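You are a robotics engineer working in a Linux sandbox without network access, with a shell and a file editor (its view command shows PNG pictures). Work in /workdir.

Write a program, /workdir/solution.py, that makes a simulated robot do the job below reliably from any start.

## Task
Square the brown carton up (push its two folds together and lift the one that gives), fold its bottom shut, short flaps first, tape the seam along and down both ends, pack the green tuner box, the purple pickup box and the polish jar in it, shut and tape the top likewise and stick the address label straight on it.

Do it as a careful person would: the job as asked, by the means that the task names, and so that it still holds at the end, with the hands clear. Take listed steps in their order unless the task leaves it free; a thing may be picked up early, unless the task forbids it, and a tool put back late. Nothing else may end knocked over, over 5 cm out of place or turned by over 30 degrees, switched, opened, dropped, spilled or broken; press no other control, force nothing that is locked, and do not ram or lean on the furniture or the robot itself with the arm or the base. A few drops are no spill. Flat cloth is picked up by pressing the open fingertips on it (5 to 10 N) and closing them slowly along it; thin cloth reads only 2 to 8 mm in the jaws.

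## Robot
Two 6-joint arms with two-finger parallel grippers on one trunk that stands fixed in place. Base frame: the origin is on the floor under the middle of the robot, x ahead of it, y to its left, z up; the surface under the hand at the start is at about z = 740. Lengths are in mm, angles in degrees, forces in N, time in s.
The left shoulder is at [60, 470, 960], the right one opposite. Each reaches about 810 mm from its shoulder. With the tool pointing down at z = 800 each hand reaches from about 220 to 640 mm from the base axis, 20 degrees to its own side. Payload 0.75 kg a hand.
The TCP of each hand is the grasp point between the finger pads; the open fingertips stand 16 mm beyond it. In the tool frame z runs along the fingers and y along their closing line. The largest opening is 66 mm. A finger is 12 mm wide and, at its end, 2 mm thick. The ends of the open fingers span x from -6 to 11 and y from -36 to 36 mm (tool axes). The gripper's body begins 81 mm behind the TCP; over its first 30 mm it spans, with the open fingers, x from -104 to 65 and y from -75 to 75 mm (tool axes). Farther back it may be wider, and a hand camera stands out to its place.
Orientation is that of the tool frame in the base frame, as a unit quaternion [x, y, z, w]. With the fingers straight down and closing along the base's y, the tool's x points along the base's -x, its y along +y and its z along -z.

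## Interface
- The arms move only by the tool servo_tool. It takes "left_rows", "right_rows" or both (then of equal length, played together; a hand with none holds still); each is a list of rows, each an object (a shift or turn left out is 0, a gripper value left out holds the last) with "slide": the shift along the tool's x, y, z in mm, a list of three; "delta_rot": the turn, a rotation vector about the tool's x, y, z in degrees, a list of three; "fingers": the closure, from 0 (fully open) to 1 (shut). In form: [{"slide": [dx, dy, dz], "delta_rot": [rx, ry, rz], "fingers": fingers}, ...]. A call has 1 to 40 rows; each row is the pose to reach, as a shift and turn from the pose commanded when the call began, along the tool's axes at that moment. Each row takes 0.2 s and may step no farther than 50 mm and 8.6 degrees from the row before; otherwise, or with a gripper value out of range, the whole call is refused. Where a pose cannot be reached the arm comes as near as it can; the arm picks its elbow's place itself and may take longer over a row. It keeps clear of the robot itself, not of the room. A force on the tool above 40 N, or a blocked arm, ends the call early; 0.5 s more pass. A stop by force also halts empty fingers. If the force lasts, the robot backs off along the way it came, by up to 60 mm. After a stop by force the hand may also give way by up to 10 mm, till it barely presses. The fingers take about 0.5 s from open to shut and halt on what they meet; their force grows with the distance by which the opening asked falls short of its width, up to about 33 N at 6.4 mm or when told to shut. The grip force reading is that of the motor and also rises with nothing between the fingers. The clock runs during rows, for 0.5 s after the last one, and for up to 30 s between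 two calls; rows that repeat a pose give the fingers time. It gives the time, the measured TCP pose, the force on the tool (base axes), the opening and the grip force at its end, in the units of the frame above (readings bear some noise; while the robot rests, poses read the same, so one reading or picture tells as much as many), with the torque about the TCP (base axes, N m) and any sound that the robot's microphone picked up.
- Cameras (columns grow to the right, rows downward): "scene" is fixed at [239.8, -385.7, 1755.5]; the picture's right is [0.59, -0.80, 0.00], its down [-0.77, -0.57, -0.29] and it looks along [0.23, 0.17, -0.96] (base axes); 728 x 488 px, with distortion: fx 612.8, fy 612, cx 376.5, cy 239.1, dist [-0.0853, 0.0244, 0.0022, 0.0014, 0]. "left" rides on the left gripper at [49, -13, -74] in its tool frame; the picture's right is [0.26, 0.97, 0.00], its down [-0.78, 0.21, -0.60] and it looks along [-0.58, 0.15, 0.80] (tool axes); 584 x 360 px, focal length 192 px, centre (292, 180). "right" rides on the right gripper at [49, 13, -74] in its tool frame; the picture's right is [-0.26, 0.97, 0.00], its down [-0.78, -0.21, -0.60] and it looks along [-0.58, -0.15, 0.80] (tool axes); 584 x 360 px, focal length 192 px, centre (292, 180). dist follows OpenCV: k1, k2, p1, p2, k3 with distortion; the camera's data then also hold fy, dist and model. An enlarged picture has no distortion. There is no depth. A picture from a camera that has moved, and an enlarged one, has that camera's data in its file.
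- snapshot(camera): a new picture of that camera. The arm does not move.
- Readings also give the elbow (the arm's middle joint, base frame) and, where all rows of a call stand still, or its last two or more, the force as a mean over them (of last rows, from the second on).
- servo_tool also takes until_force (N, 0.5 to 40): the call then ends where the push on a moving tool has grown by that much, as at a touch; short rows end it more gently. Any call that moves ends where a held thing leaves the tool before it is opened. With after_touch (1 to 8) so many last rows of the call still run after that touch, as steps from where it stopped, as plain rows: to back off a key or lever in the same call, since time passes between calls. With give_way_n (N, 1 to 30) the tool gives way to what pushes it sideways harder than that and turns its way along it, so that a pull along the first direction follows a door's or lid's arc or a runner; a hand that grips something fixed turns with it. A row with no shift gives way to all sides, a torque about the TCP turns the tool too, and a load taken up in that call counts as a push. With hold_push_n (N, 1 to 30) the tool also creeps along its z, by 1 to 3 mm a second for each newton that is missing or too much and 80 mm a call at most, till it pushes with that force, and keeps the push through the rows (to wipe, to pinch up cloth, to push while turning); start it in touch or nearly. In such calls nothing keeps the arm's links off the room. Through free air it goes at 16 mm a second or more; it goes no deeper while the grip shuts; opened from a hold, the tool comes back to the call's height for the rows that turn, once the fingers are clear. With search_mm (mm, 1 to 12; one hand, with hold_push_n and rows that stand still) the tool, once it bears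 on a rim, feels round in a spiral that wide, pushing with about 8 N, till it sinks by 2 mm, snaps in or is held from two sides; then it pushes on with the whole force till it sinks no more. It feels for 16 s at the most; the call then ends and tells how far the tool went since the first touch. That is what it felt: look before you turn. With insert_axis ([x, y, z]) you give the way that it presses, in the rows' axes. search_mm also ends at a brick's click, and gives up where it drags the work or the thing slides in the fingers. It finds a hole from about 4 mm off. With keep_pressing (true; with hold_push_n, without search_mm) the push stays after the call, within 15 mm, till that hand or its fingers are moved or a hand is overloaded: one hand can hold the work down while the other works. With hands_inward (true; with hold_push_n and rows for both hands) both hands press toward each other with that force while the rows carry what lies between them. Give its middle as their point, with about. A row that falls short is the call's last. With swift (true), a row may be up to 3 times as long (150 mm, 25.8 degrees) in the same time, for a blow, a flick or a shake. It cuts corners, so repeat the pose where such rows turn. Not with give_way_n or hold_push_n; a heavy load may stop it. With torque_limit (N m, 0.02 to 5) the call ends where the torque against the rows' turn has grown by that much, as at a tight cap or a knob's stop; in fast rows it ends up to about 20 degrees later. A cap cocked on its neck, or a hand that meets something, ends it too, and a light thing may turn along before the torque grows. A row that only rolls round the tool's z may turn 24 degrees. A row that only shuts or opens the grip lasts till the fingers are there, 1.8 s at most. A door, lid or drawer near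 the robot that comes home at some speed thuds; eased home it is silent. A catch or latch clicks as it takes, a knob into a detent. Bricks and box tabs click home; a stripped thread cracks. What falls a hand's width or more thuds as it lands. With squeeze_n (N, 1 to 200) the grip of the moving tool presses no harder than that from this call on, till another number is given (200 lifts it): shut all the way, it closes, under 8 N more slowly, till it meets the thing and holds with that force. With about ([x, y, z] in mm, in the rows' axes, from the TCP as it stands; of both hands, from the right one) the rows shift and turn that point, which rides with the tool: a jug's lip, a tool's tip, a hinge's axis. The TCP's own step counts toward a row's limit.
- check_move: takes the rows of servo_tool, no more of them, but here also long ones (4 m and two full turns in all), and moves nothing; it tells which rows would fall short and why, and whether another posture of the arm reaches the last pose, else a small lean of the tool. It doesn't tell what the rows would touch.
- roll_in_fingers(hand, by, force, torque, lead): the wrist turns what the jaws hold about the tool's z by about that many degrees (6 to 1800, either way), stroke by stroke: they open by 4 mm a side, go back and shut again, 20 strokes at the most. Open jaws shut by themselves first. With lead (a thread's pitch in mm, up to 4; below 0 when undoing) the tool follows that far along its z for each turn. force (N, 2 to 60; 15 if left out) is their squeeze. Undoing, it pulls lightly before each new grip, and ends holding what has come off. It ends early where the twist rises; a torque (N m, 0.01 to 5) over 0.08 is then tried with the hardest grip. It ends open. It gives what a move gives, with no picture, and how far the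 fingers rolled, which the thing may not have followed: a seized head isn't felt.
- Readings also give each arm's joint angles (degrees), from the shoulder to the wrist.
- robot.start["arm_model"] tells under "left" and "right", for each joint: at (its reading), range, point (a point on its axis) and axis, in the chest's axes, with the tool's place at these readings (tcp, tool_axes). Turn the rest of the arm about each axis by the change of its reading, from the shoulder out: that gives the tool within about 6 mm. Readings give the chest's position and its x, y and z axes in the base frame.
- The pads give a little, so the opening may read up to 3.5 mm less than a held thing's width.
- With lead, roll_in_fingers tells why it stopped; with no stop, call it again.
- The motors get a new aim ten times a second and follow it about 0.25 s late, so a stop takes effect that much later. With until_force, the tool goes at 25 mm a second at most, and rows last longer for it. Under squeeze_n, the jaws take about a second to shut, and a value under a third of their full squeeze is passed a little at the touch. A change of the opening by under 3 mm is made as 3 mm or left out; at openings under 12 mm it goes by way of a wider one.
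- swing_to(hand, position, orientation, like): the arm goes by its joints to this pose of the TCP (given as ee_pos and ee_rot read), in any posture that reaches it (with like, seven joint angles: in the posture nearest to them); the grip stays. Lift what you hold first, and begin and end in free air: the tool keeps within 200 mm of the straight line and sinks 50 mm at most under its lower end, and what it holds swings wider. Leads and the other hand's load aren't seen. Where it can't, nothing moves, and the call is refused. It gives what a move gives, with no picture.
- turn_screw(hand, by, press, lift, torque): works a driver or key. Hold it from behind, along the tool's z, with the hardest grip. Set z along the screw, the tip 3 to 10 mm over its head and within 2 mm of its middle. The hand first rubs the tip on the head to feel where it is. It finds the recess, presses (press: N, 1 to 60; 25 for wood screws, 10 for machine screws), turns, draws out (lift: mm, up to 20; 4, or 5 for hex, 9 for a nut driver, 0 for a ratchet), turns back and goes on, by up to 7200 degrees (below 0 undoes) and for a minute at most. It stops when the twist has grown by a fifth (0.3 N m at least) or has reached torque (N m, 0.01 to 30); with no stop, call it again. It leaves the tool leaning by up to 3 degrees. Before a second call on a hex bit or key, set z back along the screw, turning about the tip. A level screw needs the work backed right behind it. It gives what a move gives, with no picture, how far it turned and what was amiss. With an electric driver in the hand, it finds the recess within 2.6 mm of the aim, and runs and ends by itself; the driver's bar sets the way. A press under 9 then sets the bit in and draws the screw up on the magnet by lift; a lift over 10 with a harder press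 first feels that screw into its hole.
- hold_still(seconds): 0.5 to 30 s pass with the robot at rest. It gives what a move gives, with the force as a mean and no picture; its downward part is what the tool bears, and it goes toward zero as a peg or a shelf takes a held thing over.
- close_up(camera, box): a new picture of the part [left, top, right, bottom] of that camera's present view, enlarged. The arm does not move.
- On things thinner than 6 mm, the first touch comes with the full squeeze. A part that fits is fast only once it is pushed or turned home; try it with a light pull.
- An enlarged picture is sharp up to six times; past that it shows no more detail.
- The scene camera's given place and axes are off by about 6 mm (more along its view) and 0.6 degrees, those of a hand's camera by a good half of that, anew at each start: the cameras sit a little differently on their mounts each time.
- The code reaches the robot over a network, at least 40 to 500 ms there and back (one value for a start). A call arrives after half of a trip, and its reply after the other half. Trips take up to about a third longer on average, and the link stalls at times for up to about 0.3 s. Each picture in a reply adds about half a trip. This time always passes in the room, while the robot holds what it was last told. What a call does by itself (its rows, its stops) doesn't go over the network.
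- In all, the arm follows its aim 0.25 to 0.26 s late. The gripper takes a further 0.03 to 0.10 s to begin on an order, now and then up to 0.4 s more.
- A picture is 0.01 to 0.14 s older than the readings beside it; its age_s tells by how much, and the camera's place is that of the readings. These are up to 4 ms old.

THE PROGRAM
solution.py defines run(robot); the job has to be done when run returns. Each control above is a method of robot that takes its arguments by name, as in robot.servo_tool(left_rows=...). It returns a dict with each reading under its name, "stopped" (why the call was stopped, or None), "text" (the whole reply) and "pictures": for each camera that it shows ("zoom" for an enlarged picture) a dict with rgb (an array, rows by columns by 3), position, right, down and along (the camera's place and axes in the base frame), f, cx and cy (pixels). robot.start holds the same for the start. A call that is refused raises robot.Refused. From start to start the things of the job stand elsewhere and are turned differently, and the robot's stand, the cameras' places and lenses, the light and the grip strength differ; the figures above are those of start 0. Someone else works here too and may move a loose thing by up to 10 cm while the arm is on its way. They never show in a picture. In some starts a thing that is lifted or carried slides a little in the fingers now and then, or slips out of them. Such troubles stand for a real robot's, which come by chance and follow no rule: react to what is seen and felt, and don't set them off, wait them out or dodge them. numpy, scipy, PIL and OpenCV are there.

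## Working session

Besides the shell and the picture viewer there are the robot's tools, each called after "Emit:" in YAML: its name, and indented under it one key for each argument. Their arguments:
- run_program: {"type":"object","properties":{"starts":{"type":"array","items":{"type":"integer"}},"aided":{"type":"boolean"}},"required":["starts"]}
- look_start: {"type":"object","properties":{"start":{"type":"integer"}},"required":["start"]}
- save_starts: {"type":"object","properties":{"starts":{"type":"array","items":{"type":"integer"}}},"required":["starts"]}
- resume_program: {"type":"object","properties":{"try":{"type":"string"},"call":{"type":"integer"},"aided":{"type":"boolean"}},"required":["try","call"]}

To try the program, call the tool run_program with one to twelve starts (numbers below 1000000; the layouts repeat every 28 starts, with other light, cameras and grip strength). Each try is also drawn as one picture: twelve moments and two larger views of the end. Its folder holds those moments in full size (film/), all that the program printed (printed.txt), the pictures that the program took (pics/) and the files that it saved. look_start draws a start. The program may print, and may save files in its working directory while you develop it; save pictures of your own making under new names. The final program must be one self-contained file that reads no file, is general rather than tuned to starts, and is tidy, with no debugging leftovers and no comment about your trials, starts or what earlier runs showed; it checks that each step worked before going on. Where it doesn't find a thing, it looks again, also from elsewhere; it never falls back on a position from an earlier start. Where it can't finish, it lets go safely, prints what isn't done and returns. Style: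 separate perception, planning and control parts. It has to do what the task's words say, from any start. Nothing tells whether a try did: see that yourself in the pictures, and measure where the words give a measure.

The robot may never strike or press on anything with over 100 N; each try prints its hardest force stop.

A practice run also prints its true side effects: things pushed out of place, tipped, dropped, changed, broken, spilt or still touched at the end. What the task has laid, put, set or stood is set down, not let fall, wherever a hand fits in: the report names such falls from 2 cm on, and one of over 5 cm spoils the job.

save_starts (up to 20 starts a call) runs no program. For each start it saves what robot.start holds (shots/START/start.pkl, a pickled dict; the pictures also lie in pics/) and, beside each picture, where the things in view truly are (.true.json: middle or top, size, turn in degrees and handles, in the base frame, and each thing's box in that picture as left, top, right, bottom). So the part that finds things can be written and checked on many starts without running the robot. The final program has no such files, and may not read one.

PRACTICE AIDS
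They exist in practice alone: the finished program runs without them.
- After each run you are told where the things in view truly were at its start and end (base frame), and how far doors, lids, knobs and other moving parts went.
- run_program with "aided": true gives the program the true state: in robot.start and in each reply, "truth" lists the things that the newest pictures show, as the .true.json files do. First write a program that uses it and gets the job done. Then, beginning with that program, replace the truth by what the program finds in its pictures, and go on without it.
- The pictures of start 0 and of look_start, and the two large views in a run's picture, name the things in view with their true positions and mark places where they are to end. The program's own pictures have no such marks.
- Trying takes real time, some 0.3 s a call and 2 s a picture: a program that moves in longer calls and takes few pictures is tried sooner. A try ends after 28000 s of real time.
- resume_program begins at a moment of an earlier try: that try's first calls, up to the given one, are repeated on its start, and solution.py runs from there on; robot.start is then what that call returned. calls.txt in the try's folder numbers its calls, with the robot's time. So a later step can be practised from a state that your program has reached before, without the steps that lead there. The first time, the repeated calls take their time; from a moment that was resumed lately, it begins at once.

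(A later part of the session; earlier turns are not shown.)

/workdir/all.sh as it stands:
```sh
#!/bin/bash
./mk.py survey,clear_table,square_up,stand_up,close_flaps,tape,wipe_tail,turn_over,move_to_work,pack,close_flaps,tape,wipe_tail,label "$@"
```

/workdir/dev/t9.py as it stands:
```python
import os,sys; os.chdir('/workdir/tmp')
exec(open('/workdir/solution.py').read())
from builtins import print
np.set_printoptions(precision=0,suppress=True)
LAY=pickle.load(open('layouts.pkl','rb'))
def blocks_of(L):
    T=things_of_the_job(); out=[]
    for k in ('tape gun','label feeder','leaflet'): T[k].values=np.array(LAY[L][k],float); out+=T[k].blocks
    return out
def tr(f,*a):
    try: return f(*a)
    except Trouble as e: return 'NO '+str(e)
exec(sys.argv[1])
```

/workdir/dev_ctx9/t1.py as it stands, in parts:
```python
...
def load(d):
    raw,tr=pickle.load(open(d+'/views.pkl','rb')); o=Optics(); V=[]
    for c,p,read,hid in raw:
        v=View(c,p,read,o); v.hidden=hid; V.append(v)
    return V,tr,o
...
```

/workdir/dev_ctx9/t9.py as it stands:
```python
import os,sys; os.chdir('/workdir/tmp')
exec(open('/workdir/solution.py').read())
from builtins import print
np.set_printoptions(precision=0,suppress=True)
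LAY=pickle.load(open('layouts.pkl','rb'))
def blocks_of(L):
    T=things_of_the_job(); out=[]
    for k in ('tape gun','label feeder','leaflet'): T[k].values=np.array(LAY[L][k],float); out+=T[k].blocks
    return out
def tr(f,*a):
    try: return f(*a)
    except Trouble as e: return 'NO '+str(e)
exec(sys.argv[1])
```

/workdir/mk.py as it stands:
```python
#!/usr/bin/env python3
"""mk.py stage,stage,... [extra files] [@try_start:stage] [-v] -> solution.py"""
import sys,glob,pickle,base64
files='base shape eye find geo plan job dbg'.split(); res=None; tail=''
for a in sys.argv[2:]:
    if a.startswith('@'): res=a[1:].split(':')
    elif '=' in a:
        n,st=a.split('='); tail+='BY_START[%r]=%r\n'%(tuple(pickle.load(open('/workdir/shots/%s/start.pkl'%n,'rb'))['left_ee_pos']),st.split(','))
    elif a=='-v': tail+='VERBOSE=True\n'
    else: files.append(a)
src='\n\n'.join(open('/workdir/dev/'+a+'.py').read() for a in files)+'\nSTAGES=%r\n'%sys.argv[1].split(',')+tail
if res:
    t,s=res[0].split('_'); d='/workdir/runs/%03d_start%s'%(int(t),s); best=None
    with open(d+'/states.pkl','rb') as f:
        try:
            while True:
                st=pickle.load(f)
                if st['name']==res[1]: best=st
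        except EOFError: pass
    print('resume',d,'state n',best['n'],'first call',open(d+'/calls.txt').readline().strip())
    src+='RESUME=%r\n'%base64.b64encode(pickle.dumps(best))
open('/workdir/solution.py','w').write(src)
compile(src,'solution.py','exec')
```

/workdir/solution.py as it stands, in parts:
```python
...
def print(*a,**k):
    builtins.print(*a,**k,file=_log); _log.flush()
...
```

View /workdir/tmp/m.jpg

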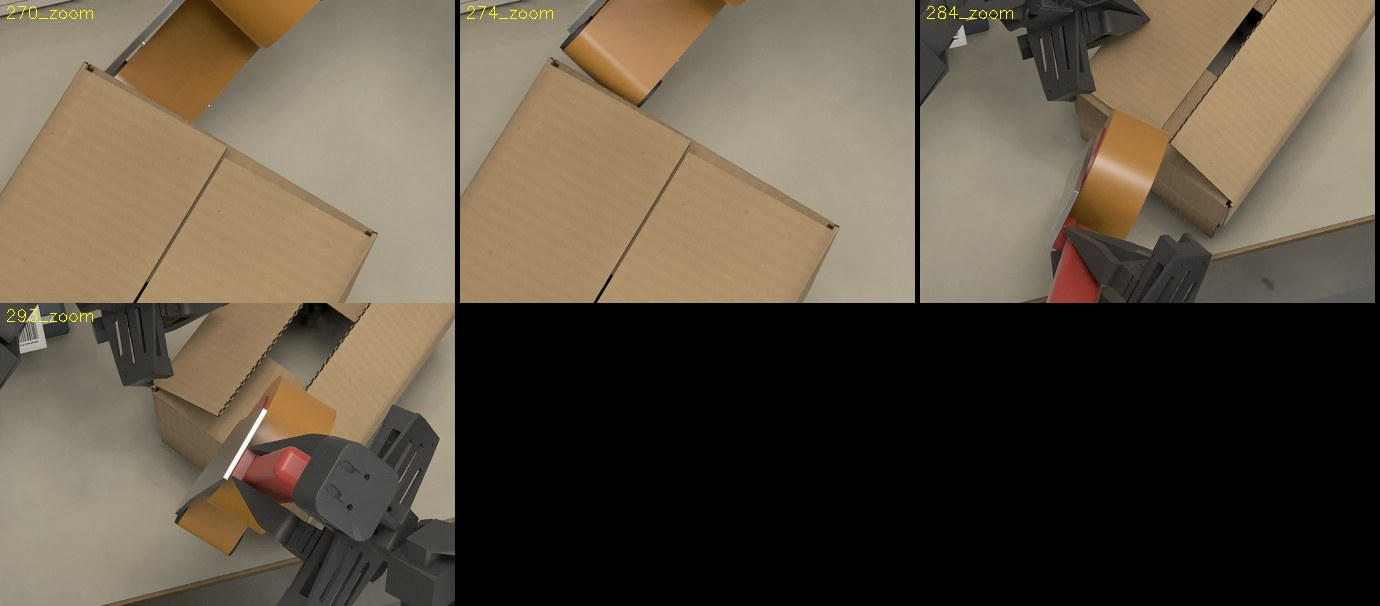

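```bash
cd /workdir; ls runs/066_start32/pics | head -30 | tr '\n' ' '; cat runs/066_start32/pics/270_zoom.json; echo; cat dev/eye.py
```

```text
254_scene.json 254_scene.png 256_left.json 256_left.png 257_right.json 257_right.png 258_scene.json 258_scene.png 260_right.json 260_right.png 269_scene.json 269_scene.png 270_zoom.json 270_zoom.png 273_scene.json 273_scene.png 274_zoom.json 274_zoom.png 276_scene.json 276_scene.png 281_scene.json 281_scene.png 283_scene.json 283_scene.png 284_zoom.json 284_zoom.png 288_scene.json 288_scene.png 292_scene.json 292_scene.png {"position": [88.4, 16.6, 2083.2], "right": [-0.2516, -0.9678, 0.0], "down": [-0.9205, 0.2393, -0.3089], "along": [0.2989, -0.0777, -0.9511], "f": 3890.5, "cx": -21.4, "cy": 441.2, "age_s": 0.063}
ERRORS = {'left': vec(1.5, 1, 1, 3, 3, 3, 2.5, 2.5, 5, 0.3, 0.3, 0.3), 'scene': vec(5, 5, 12, 0.6, 0.6, 0.6)}
ERRORS['right'] = ERRORS['left']

# Weights on log(red/green), log(blue/green) and log(green), each less the table's; then the values for 'not' and 'surely'.
COLOURS = {'brown': ((1, -1, 0), 0.07, 0.33), 'red': ((1, 0.3, 0), 0.3, 0.7), 'dark': ((0, 0.5, -1), 0.2, 0.7),
           'white': ((-0.5, 0.5, 1), 0.05, 0.45), 'green tuner box': ((-1, -0.3, 0), 0.1, 0.3),
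           'purple pickup box': ((1.3, 1, 0), 0.14, 0.36), 'polish jar': ((-1.2, -1, 0), 0.2, 0.6)}


def hull(points):
    return cv2.convexHull(points.astype(np.float32), returnPoints=False).ravel()


def sample(image, px, outside=0.0):
    px = px.astype(np.float32).reshape(len(px), -1, 2)
    return cv2.remap(image, px[..., 0], px[..., 1], cv2.INTER_LINEAR, borderMode=cv2.BORDER_CONSTANT, borderValue=outside)


class View:
    """A picture, with what is known of the camera that took it."""

    def __init__(self, camera, picture, read, optics):
        self.camera, self.read, self.optics = camera, read, optics
        rgb = np.ascontiguousarray(picture['rgb'][..., :3])
        self.f = vec(picture['f'], picture.get('fy', picture['f']))
        self.middle = vec(picture['cx'], picture['cy']) - 0.5
        if np.any(picture.get('dist', 0)):
            K = np.array([[self.f[0], 0, self.middle[0]], [0, self.f[1], self.middle[1]], [0, 0, 1]])
            rgb = cv2.undistort(rgb, K, np.array(picture['dist'], float))
        self.rgb = rgb
        axes = Rotation.from_matrix(np.column_stack([picture[k] for k in ('right', 'down', 'along')])).as_matrix()
        self.mount = pose(picture['position'], axes)
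        if camera in HANDS:
            self.mount = inv(forward(camera, read)) @ self.mount
        light = np.log(cv2.GaussianBlur(rgb.astype(np.float32), (0, 0), 0.7) + 6)
        self.tones = np.dstack([light[..., 0] - light[..., 1], light[..., 2] - light[..., 1], light[..., 1]])
        self.hidden = np.zeros(rgb.shape[:2], np.uint8)
        self.scores = {}

    def pose(self, error=None):
        e = self.optics.error[self.camera] if error is None else error
        T = self.mount @ pose(e[-6:-3], from_rotvec(e[-3:]))
        return T if self.read is None else forward(self.camera, self.read + e[:6]) @ T

    def from_tool(self):
        """The same picture, for things that are given in the tool frame."""
        view = copy.copy(self)
        view.read, view.hidden = None, np.zeros_like(self.hidden)
        return view

    def project(self, points, T=None):
        T = self.pose() if T is None else T
        P = (np.asarray(points, float) - T[:3, 3]) @ T[:3, :3]
        return P[..., :2] / np.maximum(P[..., 2:], 8.0) * self.f + self.middle

    def lift(self, px, z):
        """The points at the height z that these pixels show."""
        T = self.pose()
        rays = np.column_stack([(px - self.middle) / self.f, np.ones(len(px))]) @ T[:3, :3].T
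        return T[:3, 3] + rays * ((z - T[2, 3]) / np.minimum(rays[:, 2], -1e-3))[:, None]

    def cover(self, solids, T=None):
        T = self.pose() if T is None else T
        mask = np.zeros(self.rgb.shape[:2], np.uint8)
        for solid in solids:
            if ((solid - T[:3, 3]) @ T[:3, 2]).max() > 8:
                px = np.clip(self.project(solid, T), -20000, 20000)
                cv2.fillConvexPoly(mask, np.round(px[hull(px)] * 8).astype(np.int32), 1, shift=3)
        return mask

    def hide(self, solids, rim=5):
        self.hidden |= cv2.dilate(self.cover(solids), np.ones((2 * rim + 1,) * 2, np.uint8))

    def hide_robot(self, solids):
        """Hides the dark pixels where these solids may be."""
        self.hide(solids, 9)
        maybe, self.hidden = self.hidden, self.hidden.copy()
        dark = cv2.dilate((self.score('dark') > 0.5).astype(np.uint8), np.ones((5, 5), np.uint8))
        self.hidden = maybe & dark

    def table_tones(self):
        px = self.project(lattice(np.arange(400, 620, 8), np.arange(-750, 380, 8), (TABLE,)))
        tones = sample(self.tones, px)[:, 0][sample(self.hidden, px, 1)[:, 0] == 0]
        if len(tones) < 100:
            tones = self.tones[self.hidden == 0]
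        tones = tones[tones[:, 2] > np.percentile(tones[:, 2], 80) - 0.45]
        warm = tones[:, 0] - tones[:, 1]
        return np.median(tones[np.abs(warm - np.percentile(warm, 30)) < 0.08], axis=0)

    def score(self, colour):
        """For each pixel, from 0 to 1, how surely it has this colour."""
        if colour not in self.scores:
            if 'table' not in self.scores:
                here = self.table_tones()
                self.scores['table'] = np.append(self.optics.cast.setdefault(self.camera, here[:2]), here[2])
            weights, none, sure = COLOURS[colour]
            tones = self.tones - self.scores['table']
            s = np.clip((tones @ vec(*weights) - none) / (sure - none), 0, 1).astype(np.float32)
            if colour == 'purple pickup box':
                s *= np.clip((np.minimum(tones[..., 0] + 0.02, tones[..., 1] - 0.02)) / 0.08, 0, 1).astype(np.float32)
            if colour in ITEMS or colour == 'white':
                s = cv2.morphologyEx(s, cv2.MORPH_CLOSE, np.ones((3, 3), np.uint8))
                filled = np.zeros(s.shape, np.uint8)
                for contour in cv2.findContours((s > 0.6).astype(np.uint8), cv2.RETR_EXTERNAL, cv2.CHAIN_APPROX_SIMPLE)[0]:
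                    cv2.fillConvexPoly(filled, cv2.convexHull(contour), 1)
                s = np.maximum(s, cv2.erode(filled, np.ones((3, 3), np.uint8)))
            self.scores[colour] = s
        return self.scores[colour]

    def outline(self, solids, T, step=4.0):
        """Points on the outline of some convex solids: two corners' numbers, the share of the second, and the outward normal."""
        corners, first, rows = np.vstack(solids), 0, []
        px, depth = self.project(corners, T), (corners - T[:3, 3]) @ T[:3, 2]
        for solid in solids:
            ring = first + hull(px[first:first + len(solid)])
            centre = px[ring].mean(0)
            first += len(solid)
            for a, b in zip(ring, np.roll(ring, -1)):
                d = px[b] - px[a]
                length = np.hypot(*d)
                if min(depth[a], depth[b]) > 20 and length > 1.0:
                    n = vec(d[1], -d[0]) / length
                    count = int(np.clip(length / step + 0.5, 1, 60))
                    rows += [(a, b, (i + 0.5) / count, *(n if n @ (px[a] - centre) > 0 else -n)) for i in range(count)]
        rows = np.array(rows).reshape(-1, 5)
        ends, share, normals = rows[:, :2].astype(int), rows[:, 2:3], rows[:, 3:]
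        if not len(rows):
            return ends, share, normals
        at = self.project(between(corners, ends, share), T)
        blocked = self.cover(solids, T) | self.hidden
        keep = (sample(blocked, at + 2 * normals, 1) + sample(blocked, at + 4 * normals, 1) + sample(self.hidden, at - 2 * normals, 1))[:, 0] == 0
        return ends[keep], share[keep], normals[keep]

    def edges(self, colour, at, normals, reach):
        """How far along each normal the colour ends, and whether it plainly does."""
        ts = np.arange(-reach - 1, reach + 1.01, 0.5)
        px = at[:, None] + ts[None, :, None] * normals[:, None]
        w, score = max(1.5, reach / 5) * normals[:, None], self.score(colour)
        fall = sample(score, px - w) - sample(score, px + w) + 0.5 * (sample(score, px - 2 * w) - sample(score, px + 2 * w))
        fall *= (sample(self.hidden, px - 2 * w, 1) + sample(self.hidden, px + 2 * w, 1)) == 0
        best = np.argmax(fall * np.exp(-0.5 * (ts / reach) ** 2), axis=1)
        peak = fall[np.arange(len(at)), best]
        weights = np.maximum(fall - 0.6 * peak[:, None], 0) * (np.abs(ts - ts[best][:, None]) <= max(3, reach / 2.5)) + 1e-9
        shift = (weights * ts).sum(1) / weights.sum(1)
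        if reach <= 4:
            for _ in range(2):
                tones = sample(self.tones, at[:, None] + (shift[:, None] + np.arange(-3, 3.1, 0.5))[..., None] * normals[:, None])
                level = np.exp(tones[..., 2]) if colour in ('dark', 'white') else tones @ vec(*COLOURS[colour][0])
                inside, outside = level[:, :2].mean(1, keepdims=True), level[:, -2:].mean(1, keepdims=True)
                share = np.clip((level[:, 2:-2] - outside) / (inside - outside + 1e-9), -0.2, 1.2)
                shift = shift + np.clip(4.5 * (share.mean(1) - 0.5), -1, 1)
        return shift, peak > 0.45


def between(corners, ends, share):
    return corners[ends[:, 0]] * (1 - share) + corners[ends[:, 1]] * share


class Optics:
    """What has been learnt of the cameras: the errors of their places, and their colour casts."""

    def __init__(self):
        self.error = {c: np.zeros(len(spread)) for c, spread in ERRORS.items()}
        self.cast = {}


class Model:
    """A thing in some views: parts(values) gives its solids by colour; the values are expected within spread."""

    def __init__(self, parts, values, spread, views):
        self.parts, self.views = parts, views
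        self.values, self.spread = np.array(values, float), np.array(spread, float)
        self.expected = self.values.copy()
        self.agreement, self.seen = 0.0, 0

    def measure(self, reach, calibrate):
        """For each view: how far the edges lie off the outline, and how that changes with the values and the camera's errors."""
        variants = [self.parts(v) for v in [self.values] + list(self.values + 0.05 * np.eye(len(self.values)))]
        good = total = 0
        for view in self.views:
            T, error = view.pose(), view.optics.error[view.camera]
            moved = [view.pose(error + 0.05 * e) for e in np.eye(len(error))] if calibrate else []
            for colour, solids in variants[0].items():
                ends, share, normals = view.outline(solids, T)
                if len(ends):
                    points = between(np.vstack(solids), ends, share)
                    at = view.project(points, T)
                    shift, plain = view.edges(colour, at, normals, reach)
                    good, total = good + np.sum(plain & (np.abs(shift) < 2)), total + len(at)
                    others = [view.project(between(np.vstack(v[colour]), ends, share), T) for v in variants[1:]]
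                    others += [view.project(points, M) for M in moved]
                    yield view.camera, shift[plain], ((np.array(others) - at) * normals).sum(2).T[plain] / 0.05
        self.agreement, self.seen = good / max(total, 1), int(good)


def fit(models, reaches=(24, 16, 10, 6, 4, 3, 3), optics=None):
    """Moves the models, and the cameras of the optics if given, till the outlines lie on the colours' edges."""
    cameras = list(ERRORS) if optics else []
    blocks = [m.values for m in models] + [optics.error[c] for c in cameras]
    starts = np.cumsum([0] + [len(b) for b in blocks])
    spread = np.concatenate([m.spread for m in models] + [ERRORS[c] for c in cameras])
    expected = np.concatenate([m.expected for m in models] + [0 * ERRORS[c] for c in cameras])
    for reach in reaches:
        J, r = [np.zeros((0, len(spread)))], [np.zeros(0)]
        for i, model in enumerate(models):
            for camera, shift, change in model.measure(reach, bool(optics)):
                columns = [i] + ([len(models) + cameras.index(camera)] if optics else [])
                J.append(np.zeros((len(shift), len(spread))))
                J[-1][:, np.concatenate([np.arange(starts[k], starts[k + 1]) for k in columns])] = change
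                r.append(shift)
        J, r, step = np.vstack(J), np.concatenate(r), np.zeros(len(spread))
        for scale in (reach, reach / 2, reach / 4, reach / 4):
            w = 1 / (1 + ((r - J @ step) / scale) ** 2) ** 2 / (0.8 * reach) ** 2
            step = np.linalg.solve(J.T @ (J * w[:, None]) + np.diag(spread ** -2.0),
                                   J.T @ (w * r) + (expected - np.concatenate(blocks)) / spread ** 2)
        for block, first in zip(blocks, starts):
            block += step[first:first + len(block)]
```

```bash
cd /workdir; cat dev/find.py
```

```text
def fingertip_parts(_):
    """The ends of the open fingers, in the tool frame."""
    return {'dark': [np.vstack([lattice((-1 - 0.16 * d, 10.4 + 0.223 * d), [k * (33 + w) for w in (0, 0.6 + 0.38 * d)], (15.1 - d,))
                                for d in (0, 36)]) for k in (-1, 1)]}


class Thing:
    """A thing on a level surface: its solids by colour, patches that give it away from above, and how it may be turned.

    A patch is (colour, height, size, middle); values are x, y and the turn of the thing's frame.
    """

    def __init__(self, name, solids, patches, turns, boxes):
        self.name, self.solids, self.patches, self.turns, self.boxes = name, solids, patches, turns, boxes
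        self.values, self.z = None, TABLE

    @property
    def frame(self):
        return place(*self.values, self.z)

    @property
    def blocks(self):
        return [standing_block(self.frame @ foot, size) for size, foot in self.boxes]

    def parts(self, values):
        return {colour: [apply(place(*values, self.z), s) for s in solids] for colour, solids in self.solids.items()}


def packed_thing(name):
    size = ITEMS[name]
    return Thing(name, {name: item_solids(name, pose())}, [(name, size[2] / 2, np.add(size[:2], 6), (0, 0))],
                 (0,) if name == 'polish jar' else range(0, 180, 10), [(size, pose())])


def things_of_the_job():
    flat = carton_solids(lying_frame(0, 0, 0, 2.0), 2.0, (0,) * 4, (0,) * 4)
    things = [Thing('flat carton', {'brown': [s - TABLE * Z for s in flat]}, [('brown', 8, (274, 412), (0, -85))],
                    range(-40, 41, 5), [((274, 414, 14), pose(-85 * Y))]),
              Thing('tape gun', {'red': [HANDLE + 29 * Z], 'brown': [ROLL + 29 * Z]},
                    [('red', 35, (129, 26), (-125, -24)), ('brown', 35, (96, 96), (0, 0))], range(-70, 71, 7),
                    [((108, 108, 58), pose()), ((140, 26, 48), pose((-124, -23, 0))), ((70, 60, 58), pose((85, -46, 0)))]),
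              Thing('label feeder', {'white': [cuboid(LABEL, (-60, 0, FEEDER[2]))]},
                    [('white', FEEDER[2], LABEL[:2], (-60, 0)), ('dark', 50, (110, 120), (10, 0))], range(-60, 61, 8),
                    [(FEEDER, pose()), ((46, 76, 77), pose(-60 * X))]),
              Thing('leaflet', {'white': [apply(EASEL, cuboid((1, 420, 297), (0, 0, 148)))]}, [('white', 0, (30, 400), (15, 0))], range(-21, 22, 3),
                    [((160, 430, 305), EASEL @ pose(75 * X))])]
    return {t.name: t for t in things + [packed_thing(name) for name in ITEMS]}


def search(views, thing, middle, reach, cell=4.0):
    """Where, within reach of the middle, the views best show the thing's patches; and how well, up to 1."""
    half = int(np.ceil(max(np.hypot(*(np.abs(m) + np.divide(s, 2))) for _, _, s, m in thing.patches) / cell)) + 5
    xs, ys = (c + cell * np.arange(-half - int(r / cell), half + int(r / cell) + 1) for c, r in zip(middle, np.broadcast_to(reach, 2)))
    grid = np.dstack(np.meshgrid(xs, ys, indexing='ij'))
    maps = []
    for colour, height, _, _ in thing.patches:
        points = np.dstack([grid, np.full(grid.shape[:2], thing.z + height)])
        total, weight = np.zeros((2, *grid.shape[:2]), np.float32)
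        for view in views:
            px = view.project(points)
            seen = sample(view.hidden, px, 1) == 0
            total += seen * (2 * sample(view.score(colour), px) - 1)
            weight += seen
        maps.append(total / (weight + 0.05))
    local, found = cell * np.dstack(np.meshgrid(*[np.arange(-half, half + 1)] * 2, indexing='ij')), []
    for turn in thing.turns:
        match = 0
        for evidence, (_, _, size, centre) in zip(maps, thing.patches):
            out = (np.abs(local @ rz(turn)[:2, :2] - centre) - np.divide(size, 2)).max(2)
            inside, ring = out < 0, (out > 2) & (out < 18)
            match = match + cv2.matchTemplate(evidence, (inside / inside.sum() - ring / ring.sum()).astype(np.float32), cv2.TM_CCORR)
        i, j = np.unravel_index(np.argmax(match), match.shape)
        found.append((float(match[i, j]) / 2 / len(maps), xs[i + half], ys[j + half], turn))
    quality, *values = max(found)
    return np.array(values, float), quality


def locate(views, thing, middle, reach):
    """Finds a thing near the middle and notes its place; tells whether it did."""
    values, quality = search(views, thing, middle, reach)
    if quality < 0.22:
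        return False
    model = Model(thing.parts, values, (20, 20, 20 if len(thing.turns) > 1 else 0.01), views)
    fit([model], (12, 8, 5, 4, 3, 3))
    if model.agreement < 0.4 or model.seen < 15:
        return False
    thing.values = model.values
    return True


def locate_leaflet(views, leaflet, middle, reach):
    """The leaflet's foot shows its distance and its turn; where it stands along that line is told by its outline."""
    foot, _ = search(views, leaflet, middle, reach)
    models = [Model(leaflet.parts, foot + along * direction(foot[2] + 90), (30, 40, 10), views) for along in (-160, -80, 0, 80, 160)]
    for model in models:
        fit([model], (20, 14, 9, 6, 4, 3))
    model = max(models, key=lambda m: m.seen)
    leaflet.values = model.values if model.seen > 40 else None


def brown_area(views, carton):
    """How much of a carton's outline, in mm², the views show to be brown, less what they show not to be."""
    total = 0.0
    for view in views:
        scale = np.linalg.norm(view.pose()[:3, 3] - carton.frame[:3, 3]) / view.f[0]
        total += scale ** 2 * (2 * view.score('brown') - 1)[(view.cover(carton.solids) > 0) & (view.hidden == 0)].sum()
    return total


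def search_carton(views, guess, reach, turn):
    """The guess, shifted and turned so that it lies on brown in all the views."""
    shifts = lattice(*[np.arange(-reach, reach + 1, 12.0)] * 2, (0,))
    found = []
    for angle in np.arange(-turn, turn + 1, 7.0):
        carton = Carton(guess.values + np.eye(8)[2] * angle, guess.z)
        points = np.vstack([[0.8 * p + 0.2 * s.mean(0) for p in s[[0, 3, 5, 6]]] for s in carton.solids])
        match = 0
        for view in views:
            px = view.project(points + shifts[:, None])
            match = match + np.where(sample(view.hidden, px, 1) > 0, 0.7, sample(view.score('brown'), px)).mean(1)
        for i in np.argsort(-match)[:3]:
            found.append(Carton(carton.values + np.append(shifts[i], np.zeros(5)), guess.z))
    return max(found, key=lambda c: brown_area(views, c))


def fit_carton(views, guess, flaps=3.0):
    """The carton that best matches the views, near a guess whose flaps' angles are known that well; and how well it does."""
    lying = guess.z == Carton.LYING
    model = Model(guess.parts, guess.values, [25, 25, 10, 15 if lying else 4 if guess.z == Carton.BOTTOM_UP else 1, *np.broadcast_to(flaps, 4)], views)
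    fit([model], (20, 14, 9, 6, 4, 3, 3))
    return Carton(model.values, guess.z), model.agreement if model.seen > 40 else 0.0


class Sight:
    """Takes pictures, and learns from the first ones how far the cameras and the joints' readings are off."""

    def __init__(self, rig):
        self.rig, self.optics = rig, Optics()

    def view(self, camera):
        rig, solids = self.rig, []
        picture = rig.robot.snapshot(camera=camera)['pictures'][camera]
        view = View(camera, picture, rig.arm[camera].read if camera in HANDS else None, self.optics)
        for hand, arm in rig.arm.items():
            solids += [column(hand).corners]
            if hand == camera:
                solids += [apply(arm.at, np.vstack([finger_points(arm.width, k), lattice((-26, 28), [k * (arm.width / 2 + w) for w in (0, 40)], (-36, -64))]))
                           for k in (-1, 1)]
            else:
                solids += [b.corners for b in arm_blocks(hand, arm.q)]
        view.hide_robot(solids)
        if camera in HANDS:
            view.hidden[300:] = 1
        return view

    def calibrate(self, things, views, open_views, reaches):
        """Fits the things' places, the cameras' errors and the joints' offsets together."""
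        fingers = Model(fingertip_parts, (), (), [v.from_tool() for v in open_views])
        fit([fingers], (12, 12, 8, 8, 6, 4), self.optics)
        models = [Model(t.parts, t.values, (200, 200, 40), views) for t in things]
        fit([fingers] + models, reaches, self.optics)
        for thing, model in zip(things, models):
            thing.values = model.values
        for hand, arm in self.rig.arm.items():
            arm.want = arm.want - arm.offset + self.optics.error[hand][:6]
            arm.offset = self.optics.error[hand][:6].copy()
        return models[0].agreement
```

```bash
cd /workdir; grep -n -i "gun" runs/047_start4/solution.py | cut -c1-220 | head -40; head -12 runs/047_start4/log.txt | cut -c1-200; cat dev/gungeo.py | cut -c1-200; cat dev/mont.py
```

```text
498:        elif n in('C',) or n=='red tape gun' and MEMO.get('gun') or full or n not in KNOWN and 'leaflet' not in n: o.append('%s %s y%s t%s'%(n.split()[-1],I(t.get('centre',t.get('top',[]))),t.get('yaw'),t.get('tilt')
505:KNOWN=('red tape gun','instruction leaflet','leaflet','green tuner box','purple pickup box','polish jar','address label','label feeder','C inside')
693:def gun_truth(r):
694:    t=[t for t in things(r) if t['name']=='red tape gun'][0]; R=rz(t['yaw']); return pose(np.array(t['centre'])+R@vec(36,8,0),R)
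695:def gun_at(U,x,z,phi,y=0):
703:GUNPTS=np.vstack([lattice((-54,0,54),(-54,0,54),(-29,29)),lattice((94,118),(-74,-38),(-29,29)),lattice((-193,-130),(-33,-11),(-18,18))])
707:        x,z,th=track(s,off); P.append(gun_at(U,x,z,phi)@G); F.append(-f*U[:3,:3]@vec(np.sin(np.radians(th)),0,np.cos(np.radians(th))))
717:        for t in np.linspace(a,b,k+1)[1:]: P.append(gun_at(U,t[0],t[1],t[2])@G); F.append(U[:3,:3]@vec(t[3],0,t[4]))
724:    rig.move('right',gun_at(U,-160,-60,-25)@G,push=0*Z); rig.trim('right'); MEMO['g']=(-160,-60,-25,0,0)
[pressed] t=254 roller -127,2,-32 phi -26 lag -3,-1,5 F -6,-1,-14 w 22  heard: rip
     ~ C 356,-200,876 y-67.0 t90; gun 532,-387,993 y113.0 t90; wall 88; Blrfb 89,89,90,89
[up] t=256 roller -126,2,-16 phi -26 lag -3,0,4 F -5,-1,-14 w 22  heard: rip
     ~ C 356,-200,876 y-67.0 t90; gun 533,-387,1008 y113.0 t90; wall 88; Blrfb 89,89,90,89
[up] t=258 roller -125,1,-3 phi -26 lag -4,1,5 F -5,-1,-13 w 22  heard: rip
     ~ C 356,-200,876 y-67.0 t90; gun 534,-385,1021 y112.0 t91; wall 88; Blrfb 89,89,90,89
[up] t=259 roller -120,-1,19 phi -25 lag -4,1,0 F -5,0,-11 w 22 
     ~ C 356,-200,876 y-67.0 t90; gun 531,-378,1045 y112.0 t90; wall 88; Blrfb 89,89,90,89
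[corner] t=261 roller -113,0,30 phi -19 lag -7,2,2 F -3,-3,-11 w 22 
     ~ C 356,-200,876 y-67.0 t90; gun 524,-362,1068 y111.0 t90; wall 88; Blrfb 89,89,90,89
[over] t=263 roller -84,6,20 phi -13 lag -5,-3,5 F -5,-10,9 w 22  heard: rip
     ~ C 356,-200,876 y-67.0 t90; gun 503,-325,1065 y112.0 t90; wall 88; Blrfb 89,89,90,90
exec(open('dev/base.py').read())
import json
im=cv2.imread('runs/003_start0/pics/006_zoom.png'); c=json.load(open('runs/003_start0/pics/006_zoom.json'))
im5=cv2.imread('runs/003_start0/pics/005_zoom.png'); c5=json.load(open('runs/003_start0/pics/005_zoom.json'))
def back(c,u,v,z):
    d=np.array(c['along'])+np.array(c['right'])*(u-c['cx'])/c['f']+np.array(c['down'])*(v-c['cy'])/c['f']
    return np.array(c['position'])+d*(z-c['position'][2])/d[2]
def proj(c,P):
    d=P-np.array(c['position']); z=d@np.array(c['along'])
    return np.stack([c['cx']+c['f']*(d@np.array(c['right']))/z,c['cy']+c['f']*(d@np.array(c['down']))/z],-1)
hub=back(c5,335,147,798); a=back(c5,320,257,787); b=back(c5,231,452,787)
print(hub,a,b, np.linalg.norm(a-b))
u=unit(a-b); v=np.cross(Z,u)
s=4
U,V=np.meshgrid(np.arange(-200,150,1/s),np.arange(80,-90,-1/s))
P=np.array([hub[0],hub[1],793])+U[...,None]*u+V[...,None]*v
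m=proj(c5,P).astype(np.float32)
o=cv2.remap(im5,m[...,0],m[...,1],cv2.INTER_CUBIC); o=(255*(o/255.)**0.6).astype(np.uint8)
for x in range(-200,150,20):
    cv2.line(o,((x+200)*s,0),((x+200)*s,o.shape[0]),(200,200,0),1); cv2.putText(o,str(x),((x+200)*s+2,12),0,0.4,(0,255,255))
for y in range(-80,81,20):
    cv2.line(o,(0,(80-y)*s),(o.shape[1],(80-y)*s),(200,200,0),1); cv2.putText(o,str(y),(2,(80-y)*s-2),0,0.4,(0,255,255))
cv2.imwrite('tmp/m.jpg',o)
import sys,glob,cv2,numpy as np,os
# usage: mont.py rundir [cols] [width] [filter...]
d=sys.argv[1]; d=d if os.path.isdir(d) else sorted(glob.glob('/workdir/runs/%03d_*'%int(d)))[0] if d!='last' else sorted(glob.glob('/workdir/runs/*'))[-1]
cols=int(sys.argv[2]); w=int(sys.argv[3]); sel=sys.argv[4:]
fs=[f for f in sorted(glob.glob(d+'/pics/*.png')) if not os.path.basename(f).startswith('000')]
if sel:
    out=[]
    for s in sel:
        if ':' in s: out+=fs[slice(*[int(a) if a else None for a in s.split(':')])]
        else: out+=[f for f in fs if s in os.path.basename(f)]
    fs=out
h=int(w*0.66); ims=[]
for f in fs:
    im=cv2.imread(f); k=min(w/im.shape[1],h/im.shape[0]); im=cv2.resize(im,None,fx=k,fy=k,interpolation=cv2.INTER_AREA)
    im=(255*(im/255.)**0.75).astype(np.uint8)
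    c=np.zeros((h,w,3),np.uint8); c[:im.shape[0],:im.shape[1]]=im[:h,:w]
    cv2.putText(c,os.path.basename(f)[:-4],(5,18),0,0.55,(0,255,255),1); ims.append(c)
while len(ims)%cols: ims.append(np.zeros_like(ims[0]))
cv2.imwrite('/workdir/tmp/m.jpg',np.vstack([np.hstack(ims[i:i+cols]) for i in range(0,len(ims),cols)]),[1,88]); print(d,len(fs))
```

```bash
cd /workdir; sed -n 690,735p runs/047_start4/solution.py | cut -c1-240; for d in runs/04[3-6]*; do echo $d; grep -h -i -E "G |grasp|slope|held|took" $d/log.txt | head -4 | cut -c1-200; done; python3 - <<'E'
import pickle
s=pickle.load(open('/workdir/shots/4/start.pkl','rb'));print(s.keys())
import json,glob
for f in glob.glob('/workdir/shots/4/pics/*scene.true.json'):
    t=json.load(open(f)); t=t if isinstance(t,list) else t.get('things')
    print([x for x in t if 'gun' in x['name']])
E
```

```text
ROLLER=vec(105.7,-62.3,0)
def GTd(d,u=-80): return pose((u,-22.5,-3),ry(-d)@np.diag([1.0,-1,-1]))
def gun_truth(r):
    t=[t for t in things(r) if t['name']=='red tape gun'][0]; R=rz(t['yaw']); return pose(np.array(t['centre'])+R@vec(36,8,0),R)
def gun_at(U,x,z,phi,y=0):
    u=-(np.cos(np.radians(phi))*Z+np.sin(np.radians(phi))*X); R=np.column_stack([u,np.cross(Y,u),Y])
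    return U@pose(vec(x,y,z)-R@ROLLER,R)
def track(s,off=0):
    """roller centre (x,z) and normal angle at arc position s (0 = middle of the top)"""
    k=np.sign(s); a=abs(s); e=123.5; r=12; q=r*np.pi/2
    th=np.clip((a-e)/q,0,1)*np.pi/2; p=vec(min(a,e)+(r+off)*np.sin(th),5.75+(r+off)*np.cos(th)-max(0,a-e-q))
    return k*p[0],p[1],k*np.degrees(th)
GUNPTS=np.vstack([lattice((-54,0,54),(-54,0,54),(-29,29)),lattice((94,118),(-74,-38),(-29,29)),lattice((-193,-130),(-33,-11),(-18,18))])
def roll(rig,U,G,ss,phis,force,off=0):
    P=[];F=[]
    for s,phi,f in np.broadcast(ss,phis,force):
        x,z,th=track(s,off); P.append(gun_at(U,x,z,phi)@G); F.append(-f*U[:3,:3]@vec(np.sin(np.radians(th)),0,np.cos(np.radians(th))))
    return rig.play({'right':P},push={'right':np.array(F)},loose=True)
def roller_at(rig,U,G,tag):
    g=inv(U)@rig.at('right')@inv(G); print('[%s] t=%.0f roller %s phi %.0f lag %s F %s w %.0f %s'%(tag,rig.reply['t'],I(apply(g,ROLLER)),np.degrees(np.arctan2(-g[0,0],-g[2,0])),I(rig.arm['right'].lag@U[:3,:3]),I(rig.arm['right'].force@U[:3,

def go(rig,U,G,pts,n=6):
    """pts: (x,z,phi,fx,fz); from the last one on"""
    P=[];F=[]; a=np.array(MEMO['g'],float)
    for b in pts:
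        b=np.array(b,float); k=max(1,int(max(np.linalg.norm((b-a)[:2])/n,abs(b-a)[2]/4,np.abs(b-a)[3:].max()/3)+.99))
        for t in np.linspace(a,b,k+1)[1:]: P.append(gun_at(U,t[0],t[1],t[2])@G); F.append(U[:3,:3]@vec(t[3],0,t[4]))
        a=b
    MEMO['g']=a
    return rig.play({'right':P},push={'right':np.array(F)},loose=True)
def run(robot):
    rig=start(robot); U=MEMO['U']; G=GTd(29.5); arm=rig.arm['right']; arm.load=[(3,apply(inv(G),(-15,-8,0)),-3.0*Z)]; arm.point=apply(inv(G),ROLLER); arm.bias[:]=0
    rig.move('left',rig.goal('left'),push=-14*Z)
    rig.move('right',gun_at(U,-160,-60,-25)@G,push=0*Z); rig.trim('right'); MEMO['g']=(-160,-60,-25,0,0)
    Zm=lambda t:(roller_at(rig,U,G,t),zoom_at(rig,apply(U,(-125,0,-25)),60))
    go(rig,U,G,[(-140,-60,-25,0,0),(-133,-52,-25,0,0),(-131,-28,-25,5,2)],3); Zm('pressed')
    go(rig,U,G,[(-131,-14,-25,5,3)]); Zm('up')
    go(rig,U,G,[(-131,0,-25,5,3)]); Zm('up')
    go(rig,U,G,[(-131,14,-22,4,4)]); Zm('up')
    go(rig,U,G,[(-131,26,-15,3,4)]); Zm('corner')
    go(rig,U,G,[(-115,26,-10,3,0),(-100,20,-10,3,-8)]); Zm('over')
    go(rig,U,G,[(-40,18,-12,3,-10)]); Zm('top')
    rig.move('left',left_pose(U,30,0,50),push=0*Z); rig.move('left',left_pose(U,200,-60,120),tip_pose((520,170,1000),aim(tilt(-Y,65),X)))
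    go(rig,U,G,[(110,18,-12,3,-10)],10); roller_at(rig,U,G,'top'); zoom_at(rig,apply(U,(0,0,-15)),130)

runs/043_start4
[above] t=249 roller -101,6,23 phi 11 lag 0,1,17 F -3,11,-11 w 22 
[pressed] t=255 roller -101,0,17 phi 13 lag -2,0,1 F 2,-10,23 w 22 
[rolled] t=258 roller -71,7,17 phi 15 lag 7,-4,1 F -6,9,10 w 22  heard: rip
[pressed] t=266 roller -108,4,12 phi -21 lag 5,-3,3 F 0,-2,9 w 22 
runs/044_start4
[beside] t=250 roller -145,2,-30 phi -21 lag 0,0,5 F -8,-13,-4 w 22 
[pressed 4] t=254 roller -130,2,-29 phi -21 lag -2,0,5 F -10,-12,-4 w 22 
[pressed 8] t=258 roller -126,3,-28 phi -21 lag -6,0,4 F -10,-9,-5 w 22 
[pressed 12] t=262 roller -115,4,-25 phi -22 lag -14,0,3 F -10,-6,-6 w 23 
runs/045_start4
[beside] t=251 roller -148,-1,-29 phi -45 lag 0,1,3 F -10,-11,-7 w 22 
[pressed] t=252 roller -133,-1,-28 phi -45 lag 1,0,3 F -13,-9,-9 w 22  heard: rip
[up] t=255 roller -129,2,0 phi -36 lag -2,0,8 F -6,0,-14 w 22  heard: rip
[corner] t=258 roller -126,11,-7 phi -9 lag 3,-1,21 F -9,-13,-2 w 22 
runs/046_start4
[beside] t=250 roller -144,1,-52 phi -5 lag -1,-1,2 F -4,-12,-6 w 22 
[pressed] t=254 roller -130,1,-35 phi -5 lag 1,-2,2 F -3,-2,-10 w 22 
[up] t=255 roller -129,0,-9 phi -5 lag -1,-1,-2 F -2,-3,-13 w 22 
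[corner] t=258 roller -117,-1,25 phi -7 lag -6,0,-2 F 1,-2,-12 w 22 
dict_keys(['stopped', 'text', 't', 'left_ee_pos', 'left_ee_rot', 'left_force', 'left_torque', 'left_grip_width', 'left_gripper_force', 'left_joint angles', 'left_elbow', 'right_ee_pos', 'right_ee_rot', 'right_force', 'right_torque', 'right_grip_width', 'right_gripper_force', 'right_joint angles', 'right_elbow', 'chest position', 'chest axes', 'pictures', 'arm_model'])
[]
```

```bash
cd /workdir; python3 - <<'E'
import cv2,numpy as np
d='runs/066_start32/pics/'
def L(n,box=None,k=1):
    im=cv2.imread(d+n+'.png')
    if box: im=im[box[1]:box[3],box[0]:box[2]]
    im=cv2.resize(im,None,fx=k,fy=k,interpolation=cv2.INTER_CUBIC); return (255*(im/255.)**0.75).astype(np.uint8)
a=L('273_scene',(300,130,620,400),2); b=L('276_scene',(300,130,620,400),2)
cv2.imwrite('tmp/m.jpg',np.hstack([a,b]))
E
```

```text
(no output)
```

View /workdir/tmp/m.jpg

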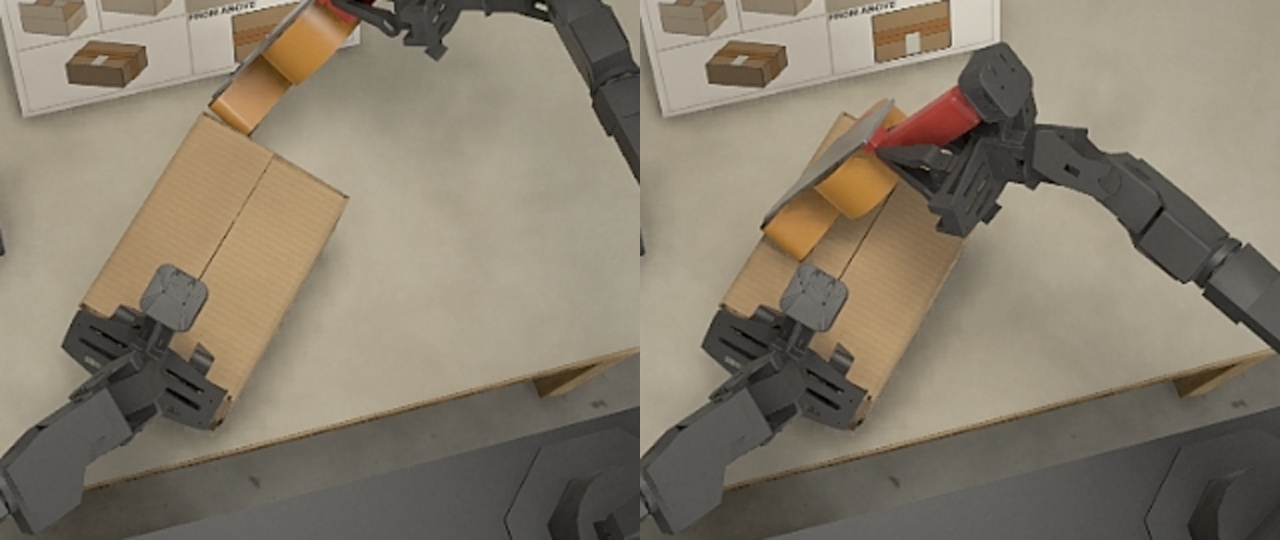

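```bash
cd /workdir; for n in 039 040 041 042; do echo "== $n"; grep -n -E "GTd|gun_truth" runs/${n}_*/solution.py | cut -c1-260 | head -8; grep -h -i -E "gun" runs/${n}_*/log.txt | head -8 | cut -c1-170; done
```

```text
== 039
== 040
== 041
== 042
692:def GTd(d,u=-80): return pose((u,-22.5,-3),ry(-d)@np.diag([1.0,-1,-1]))
693:def gun_truth(r):
716:    g=pose(vec(464,-541,769)+rz(10)@vec(36,8,0),rz(10)); T=g@GTd(30); G=GTd(36); print(postures("right",T)[0])
     ~ C 356,-199,876 y-67.0 t90; gun 457,-536,874 y10.0 t1; wall 88; Blrfb 89,89,90,89
     ~ C 356,-199,876 y-67.0 t90; gun 458,-536,874 y10.0 t1; wall 88; Blrfb 89,89,90,89
     ~ C 356,-199,876 y-67.0 t90; gun 529,-399,986 y141.0 t82; wall 88; Blrfb 89,89,90,89
     ~ C 356,-199,876 y-67.0 t90; gun 522,-372,997 y137.0 t84; wall 88; Blrfb 89,89,90,89
     ~ C 356,-199,876 y-67.0 t90; gun 522,-371,1043 y139.0 t83; wall 88; Blrfb 89,89,90,89
     ~ C 356,-199,876 y-67.0 t90; gun 491,-308,1066 y-100.0 t81; wall 88; Blrfb 89,89,90,89
     ~ C 356,-199,876 y-67.0 t90; gun 491,-308,1066 y-100.0 t81; wall 88; Blrfb 89,89,90,89
```

```bash
cd /workdir; ./all.sh; python3 dev/t9.py "
for d in (29.5,36,43):
  GUN_GRASP=pose((-80, -22.5, -3), ry(-d) @ np.diag([1.0, -1, -1]))
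  print('d',d)
  for z,spot in ((Carton.BOTTOM_UP,(420,-160,37)),(Carton.BOTTOM_UP,(440,-160,44)),(Carton.BOTTOM_UP,(420,-160,44)),(Carton.TOP_UP,(420,-200,37))):
    c=standing(spot,z); U=c.seam
    p=gun_path(U,TAPE_START+TAPE_OVER+TAPE_ALONG+sum(tape_off(60),[])); qs=follow('right',p,postures('right',p[0])[0])
    print('  ',spot,[round(tape_cost(c,s),1) for s in SLOPES],None if qs is None else (qs.min(0),qs.max(0)))
  o=[]
  for L in range(28):
    g=place(*LAY[L]['tape gun'])@pose(29*Z)@GUN_GRASP
    o.append(round(max(ease('right',[above(g,130),g,shifted(g,110*Z)],f) for f in (0,1))))
  print(o)
  P=apply(GUN_GRASP,BODY); print('mount',P[P[:,0]<-150].round(), 'lowest', P[:,2].min())
print([tuple(np.round(LAY[L]['tape gun']).astype(int).tolist()) for L in range(28)])
"
```

```text
d 29.5
   (420, -160, 37) [99.8, np.float64(1.1), np.float64(0.7), np.float64(0.4)] (array([-10., -10.,  86., -72.,  19., -69.]), array([ 85.,  23., 110.,  77.,  62.,  77.]))
   (440, -160, 44) [99.8, np.float64(1.6), np.float64(0.7), np.float64(0.2)] (array([ -7.,  -7.,  72., -75.,  21., -61.]), array([ 83.,  35., 112.,  72.,  64.,  68.]))
   (420, -160, 44) [99.8, np.float64(1.7), np.float64(0.6), np.float64(0.1)] (array([ -8., -10.,  78., -75.,  20., -65.]), array([ 86.,  31., 113.,  73.,  64.,  72.]))
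   (420, -200, 37) [99.8, 99.5, 99.2, 99.0] (array([ -15.,   -9.,   94.,   36.,  -57., -112.]), array([ 84.,  33., 126., 118.,  60., -25.]))
[17, 0, 17, 24, 5, 10, 3, -19, 12, -9, -99, -50, 18, 8, 10, 23, -33, 18, 21, 23, 29, 28, -28, 17, -4, 5, 19, 18]
mount [[-210.   -0.   16.]
 [-224.   -0.   40.]
 [-237.   -0.   63.]
 [-176.   -0.   35.]
 [-190.   -0.   59.]
 [-203.   -0.   82.]
 [-210.  -44.   16.]
 [-224.  -44.   40.]
 [-237.  -44.   63.]
 [-176.  -44.   35.]
 [-190.  -44.   59.]
 [-203.  -44.   82.]
 [-167.    6.   86.]
 [-187.    6.  120.]
 [-206.    6.  155.]
 [-219.    6.  177.]
 [-151.    6.  187.]
 [-163.    6.  209.]
 [-167.  -50.   86.]
 [-187.  -50.  120.]
 [-206.  -50.  155.]
 [-219.  -50.  177.]
 [-151.  -50.  187.]
 [-163.  -50.  209.]] lowest 16.286761120371292
d 36
   (420, -160, 37) [np.float64(1.2), np.float64(0.7), 0.2, 0.0] (array([-10.,  -8.,  78., -64.,  29., -60.]), array([ 84.,  25., 105.,  68.,  68.,  61.]))
   (440, -160, 44) [np.float64(0.8), np.float64(0.7), np.float64(0.3), np.float64(0.0)] (array([ -7.,  -5.,  64., -66.,  27., -54.]), array([ 84.,  38., 107.,  64.,  70.,  52.]))
   (420, -160, 44) [np.float64(0.9), np.float64(0.7), np.float64(0.3), 0.0] (array([ -7.,  -8.,  71., -66.,  29., -57.]), array([ 86.,  33., 108.,  65.,  69.,  54.]))
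   (420, -200, 37) [99.8, 99.5, np.float64(0.7), np.float64(0.4)] (array([-15.,  -8.,  89., -76.,  13., -75.]), array([ 84.,  33., 121.,  73.,  62.,  89.]))
[14, -20, 15, 26, 2, 1, 2, -13, 8, -9, -99, -41, 16, -9, -3, 26, -23, 20, 22, 26, 29, 27, -20, 19, -1, 2, 22, 18]
mount [[-157.   52.   61.]
 [-157.   16.   61.]
 [-157.  -22.   61.]
 [-157.  -60.   61.]
 [-157.  -98.   61.]
 [-212.   -0.    1.]
 [-228.   -0.   23.]
 [-243.   -0.   45.]
 [-180.   -0.   24.]
 [-196.   -0.   46.]
 [-212.   -0.   68.]
 [-212.  -44.    1.]
 [-228.  -44.   23.]
 [-243.  -44.   45.]
 [-180.  -44.   24.]
 [-196.  -44.   46.]
 [-212.  -44.   68.]
 [-176.    6.   75.]
 [-200.    6.  108.]
 [-223.    6.  140.]
 [-238.    6.  160.]
 [-172.    6.  178.]
 [-186.    6.  198.]
 [-176.  -50.   75.]
 [-200.  -50.  108.]
 [-223.  -50.  140.]
 [-238.  -50.  160.]
 [-172.  -50.  178.]
 [-186.  -50.  198.]] lowest 1.4007103059535355
d 43
   (420, -160, 37) [np.float64(0.8), 0.5, 0.2, 0.0] (array([ -9.,  -5.,  70., -57.,  40., -53.]), array([84., 27., 99., 59., 76., 48.]))
   (440, -160, 44) [np.float64(1.0), np.float64(0.7), np.float64(0.5), np.float64(0.2)] (array([ -7.,  -3.,  54., -58.,  36., -46.]), array([ 83.,  42., 101.,  56.,  77.,  43.]))
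   (420, -160, 44) [0.8, 0.5, 0.2, 0.0] (array([ -7.,  -5.,  63., -59.,  37., -50.]), array([ 86.,  37., 103.,  57.,  75.,  46.]))
   (420, -200, 37) [np.float64(1.3), np.float64(1.2), np.float64(0.4), 0.0] (array([-14.,  -7.,  82., -63.,  24., -66.]), array([ 83.,  35., 116.,  63.,  66.,  66.]))
[19, 4, 20, 30, 12, 10, 12, 2, 14, 6, -99, -1, 19, 5, 10, 27, -20, 23, 23, 25, 28, 29, -1, 21, 6, 12, 25, 23]
mount [[-164.   52.   51.]
 [-164.   16.   51.]
 [-164.  -22.   51.]
 [-164.  -60.   51.]
 [-164.  -98.   51.]
 [-211.   -0.  -15.]
 [-230.   -0.    5.]
 [-248.   -0.   25.]
 [-183.   -0.   12.]
 [-201.   -0.   32.]
 [-220.   -0.   51.]
 [-211.  -44.  -15.]
 [-230.  -44.    5.]
 [-248.  -44.   25.]
 [-183.  -44.   12.]
 [-201.  -44.   32.]
 [-220.  -44.   51.]
 [-185.    6.   63.]
 [-213.    6.   92.]
 [-240.    6.  121.]
 [-257.    6.  140.]
 [-166.    6.  136.]
 [-193.    6.  165.]
 [-210.    6.  183.]
 [-185.  -50.   63.]
 [-213.  -50.   92.]
 [-240.  -50.  121.]
 [-257.  -50.  140.]
 [-166.  -50.  136.]
 [-193.  -50.  165.]
 [-210.  -50.  183.]] lowest -14.688179615347035
[(473, -614, 7), (541, -605, -5), (500, -595, 10), (545, -638, 15), (500, -545, 10), (568, -497, 13), (464, -619, 0), (454, -560, 3), (545, -572, 8), (494, -558, 4), (575, -500, -6), (500, -445, 10), (438, -637, 6), (571, -470, 13), (551, -495, 13), (442, -679, 6), (412, -495, 10), (534, -616, 9), (443, -633, 11), (461, -573, 22), (584, -681, 17), (627, -574, 22), (442, -597, -5), (517, -577, 14), (436, -533, 12), (500, -545, 10), (501, -685, 2), (605, -508, 20)]
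```

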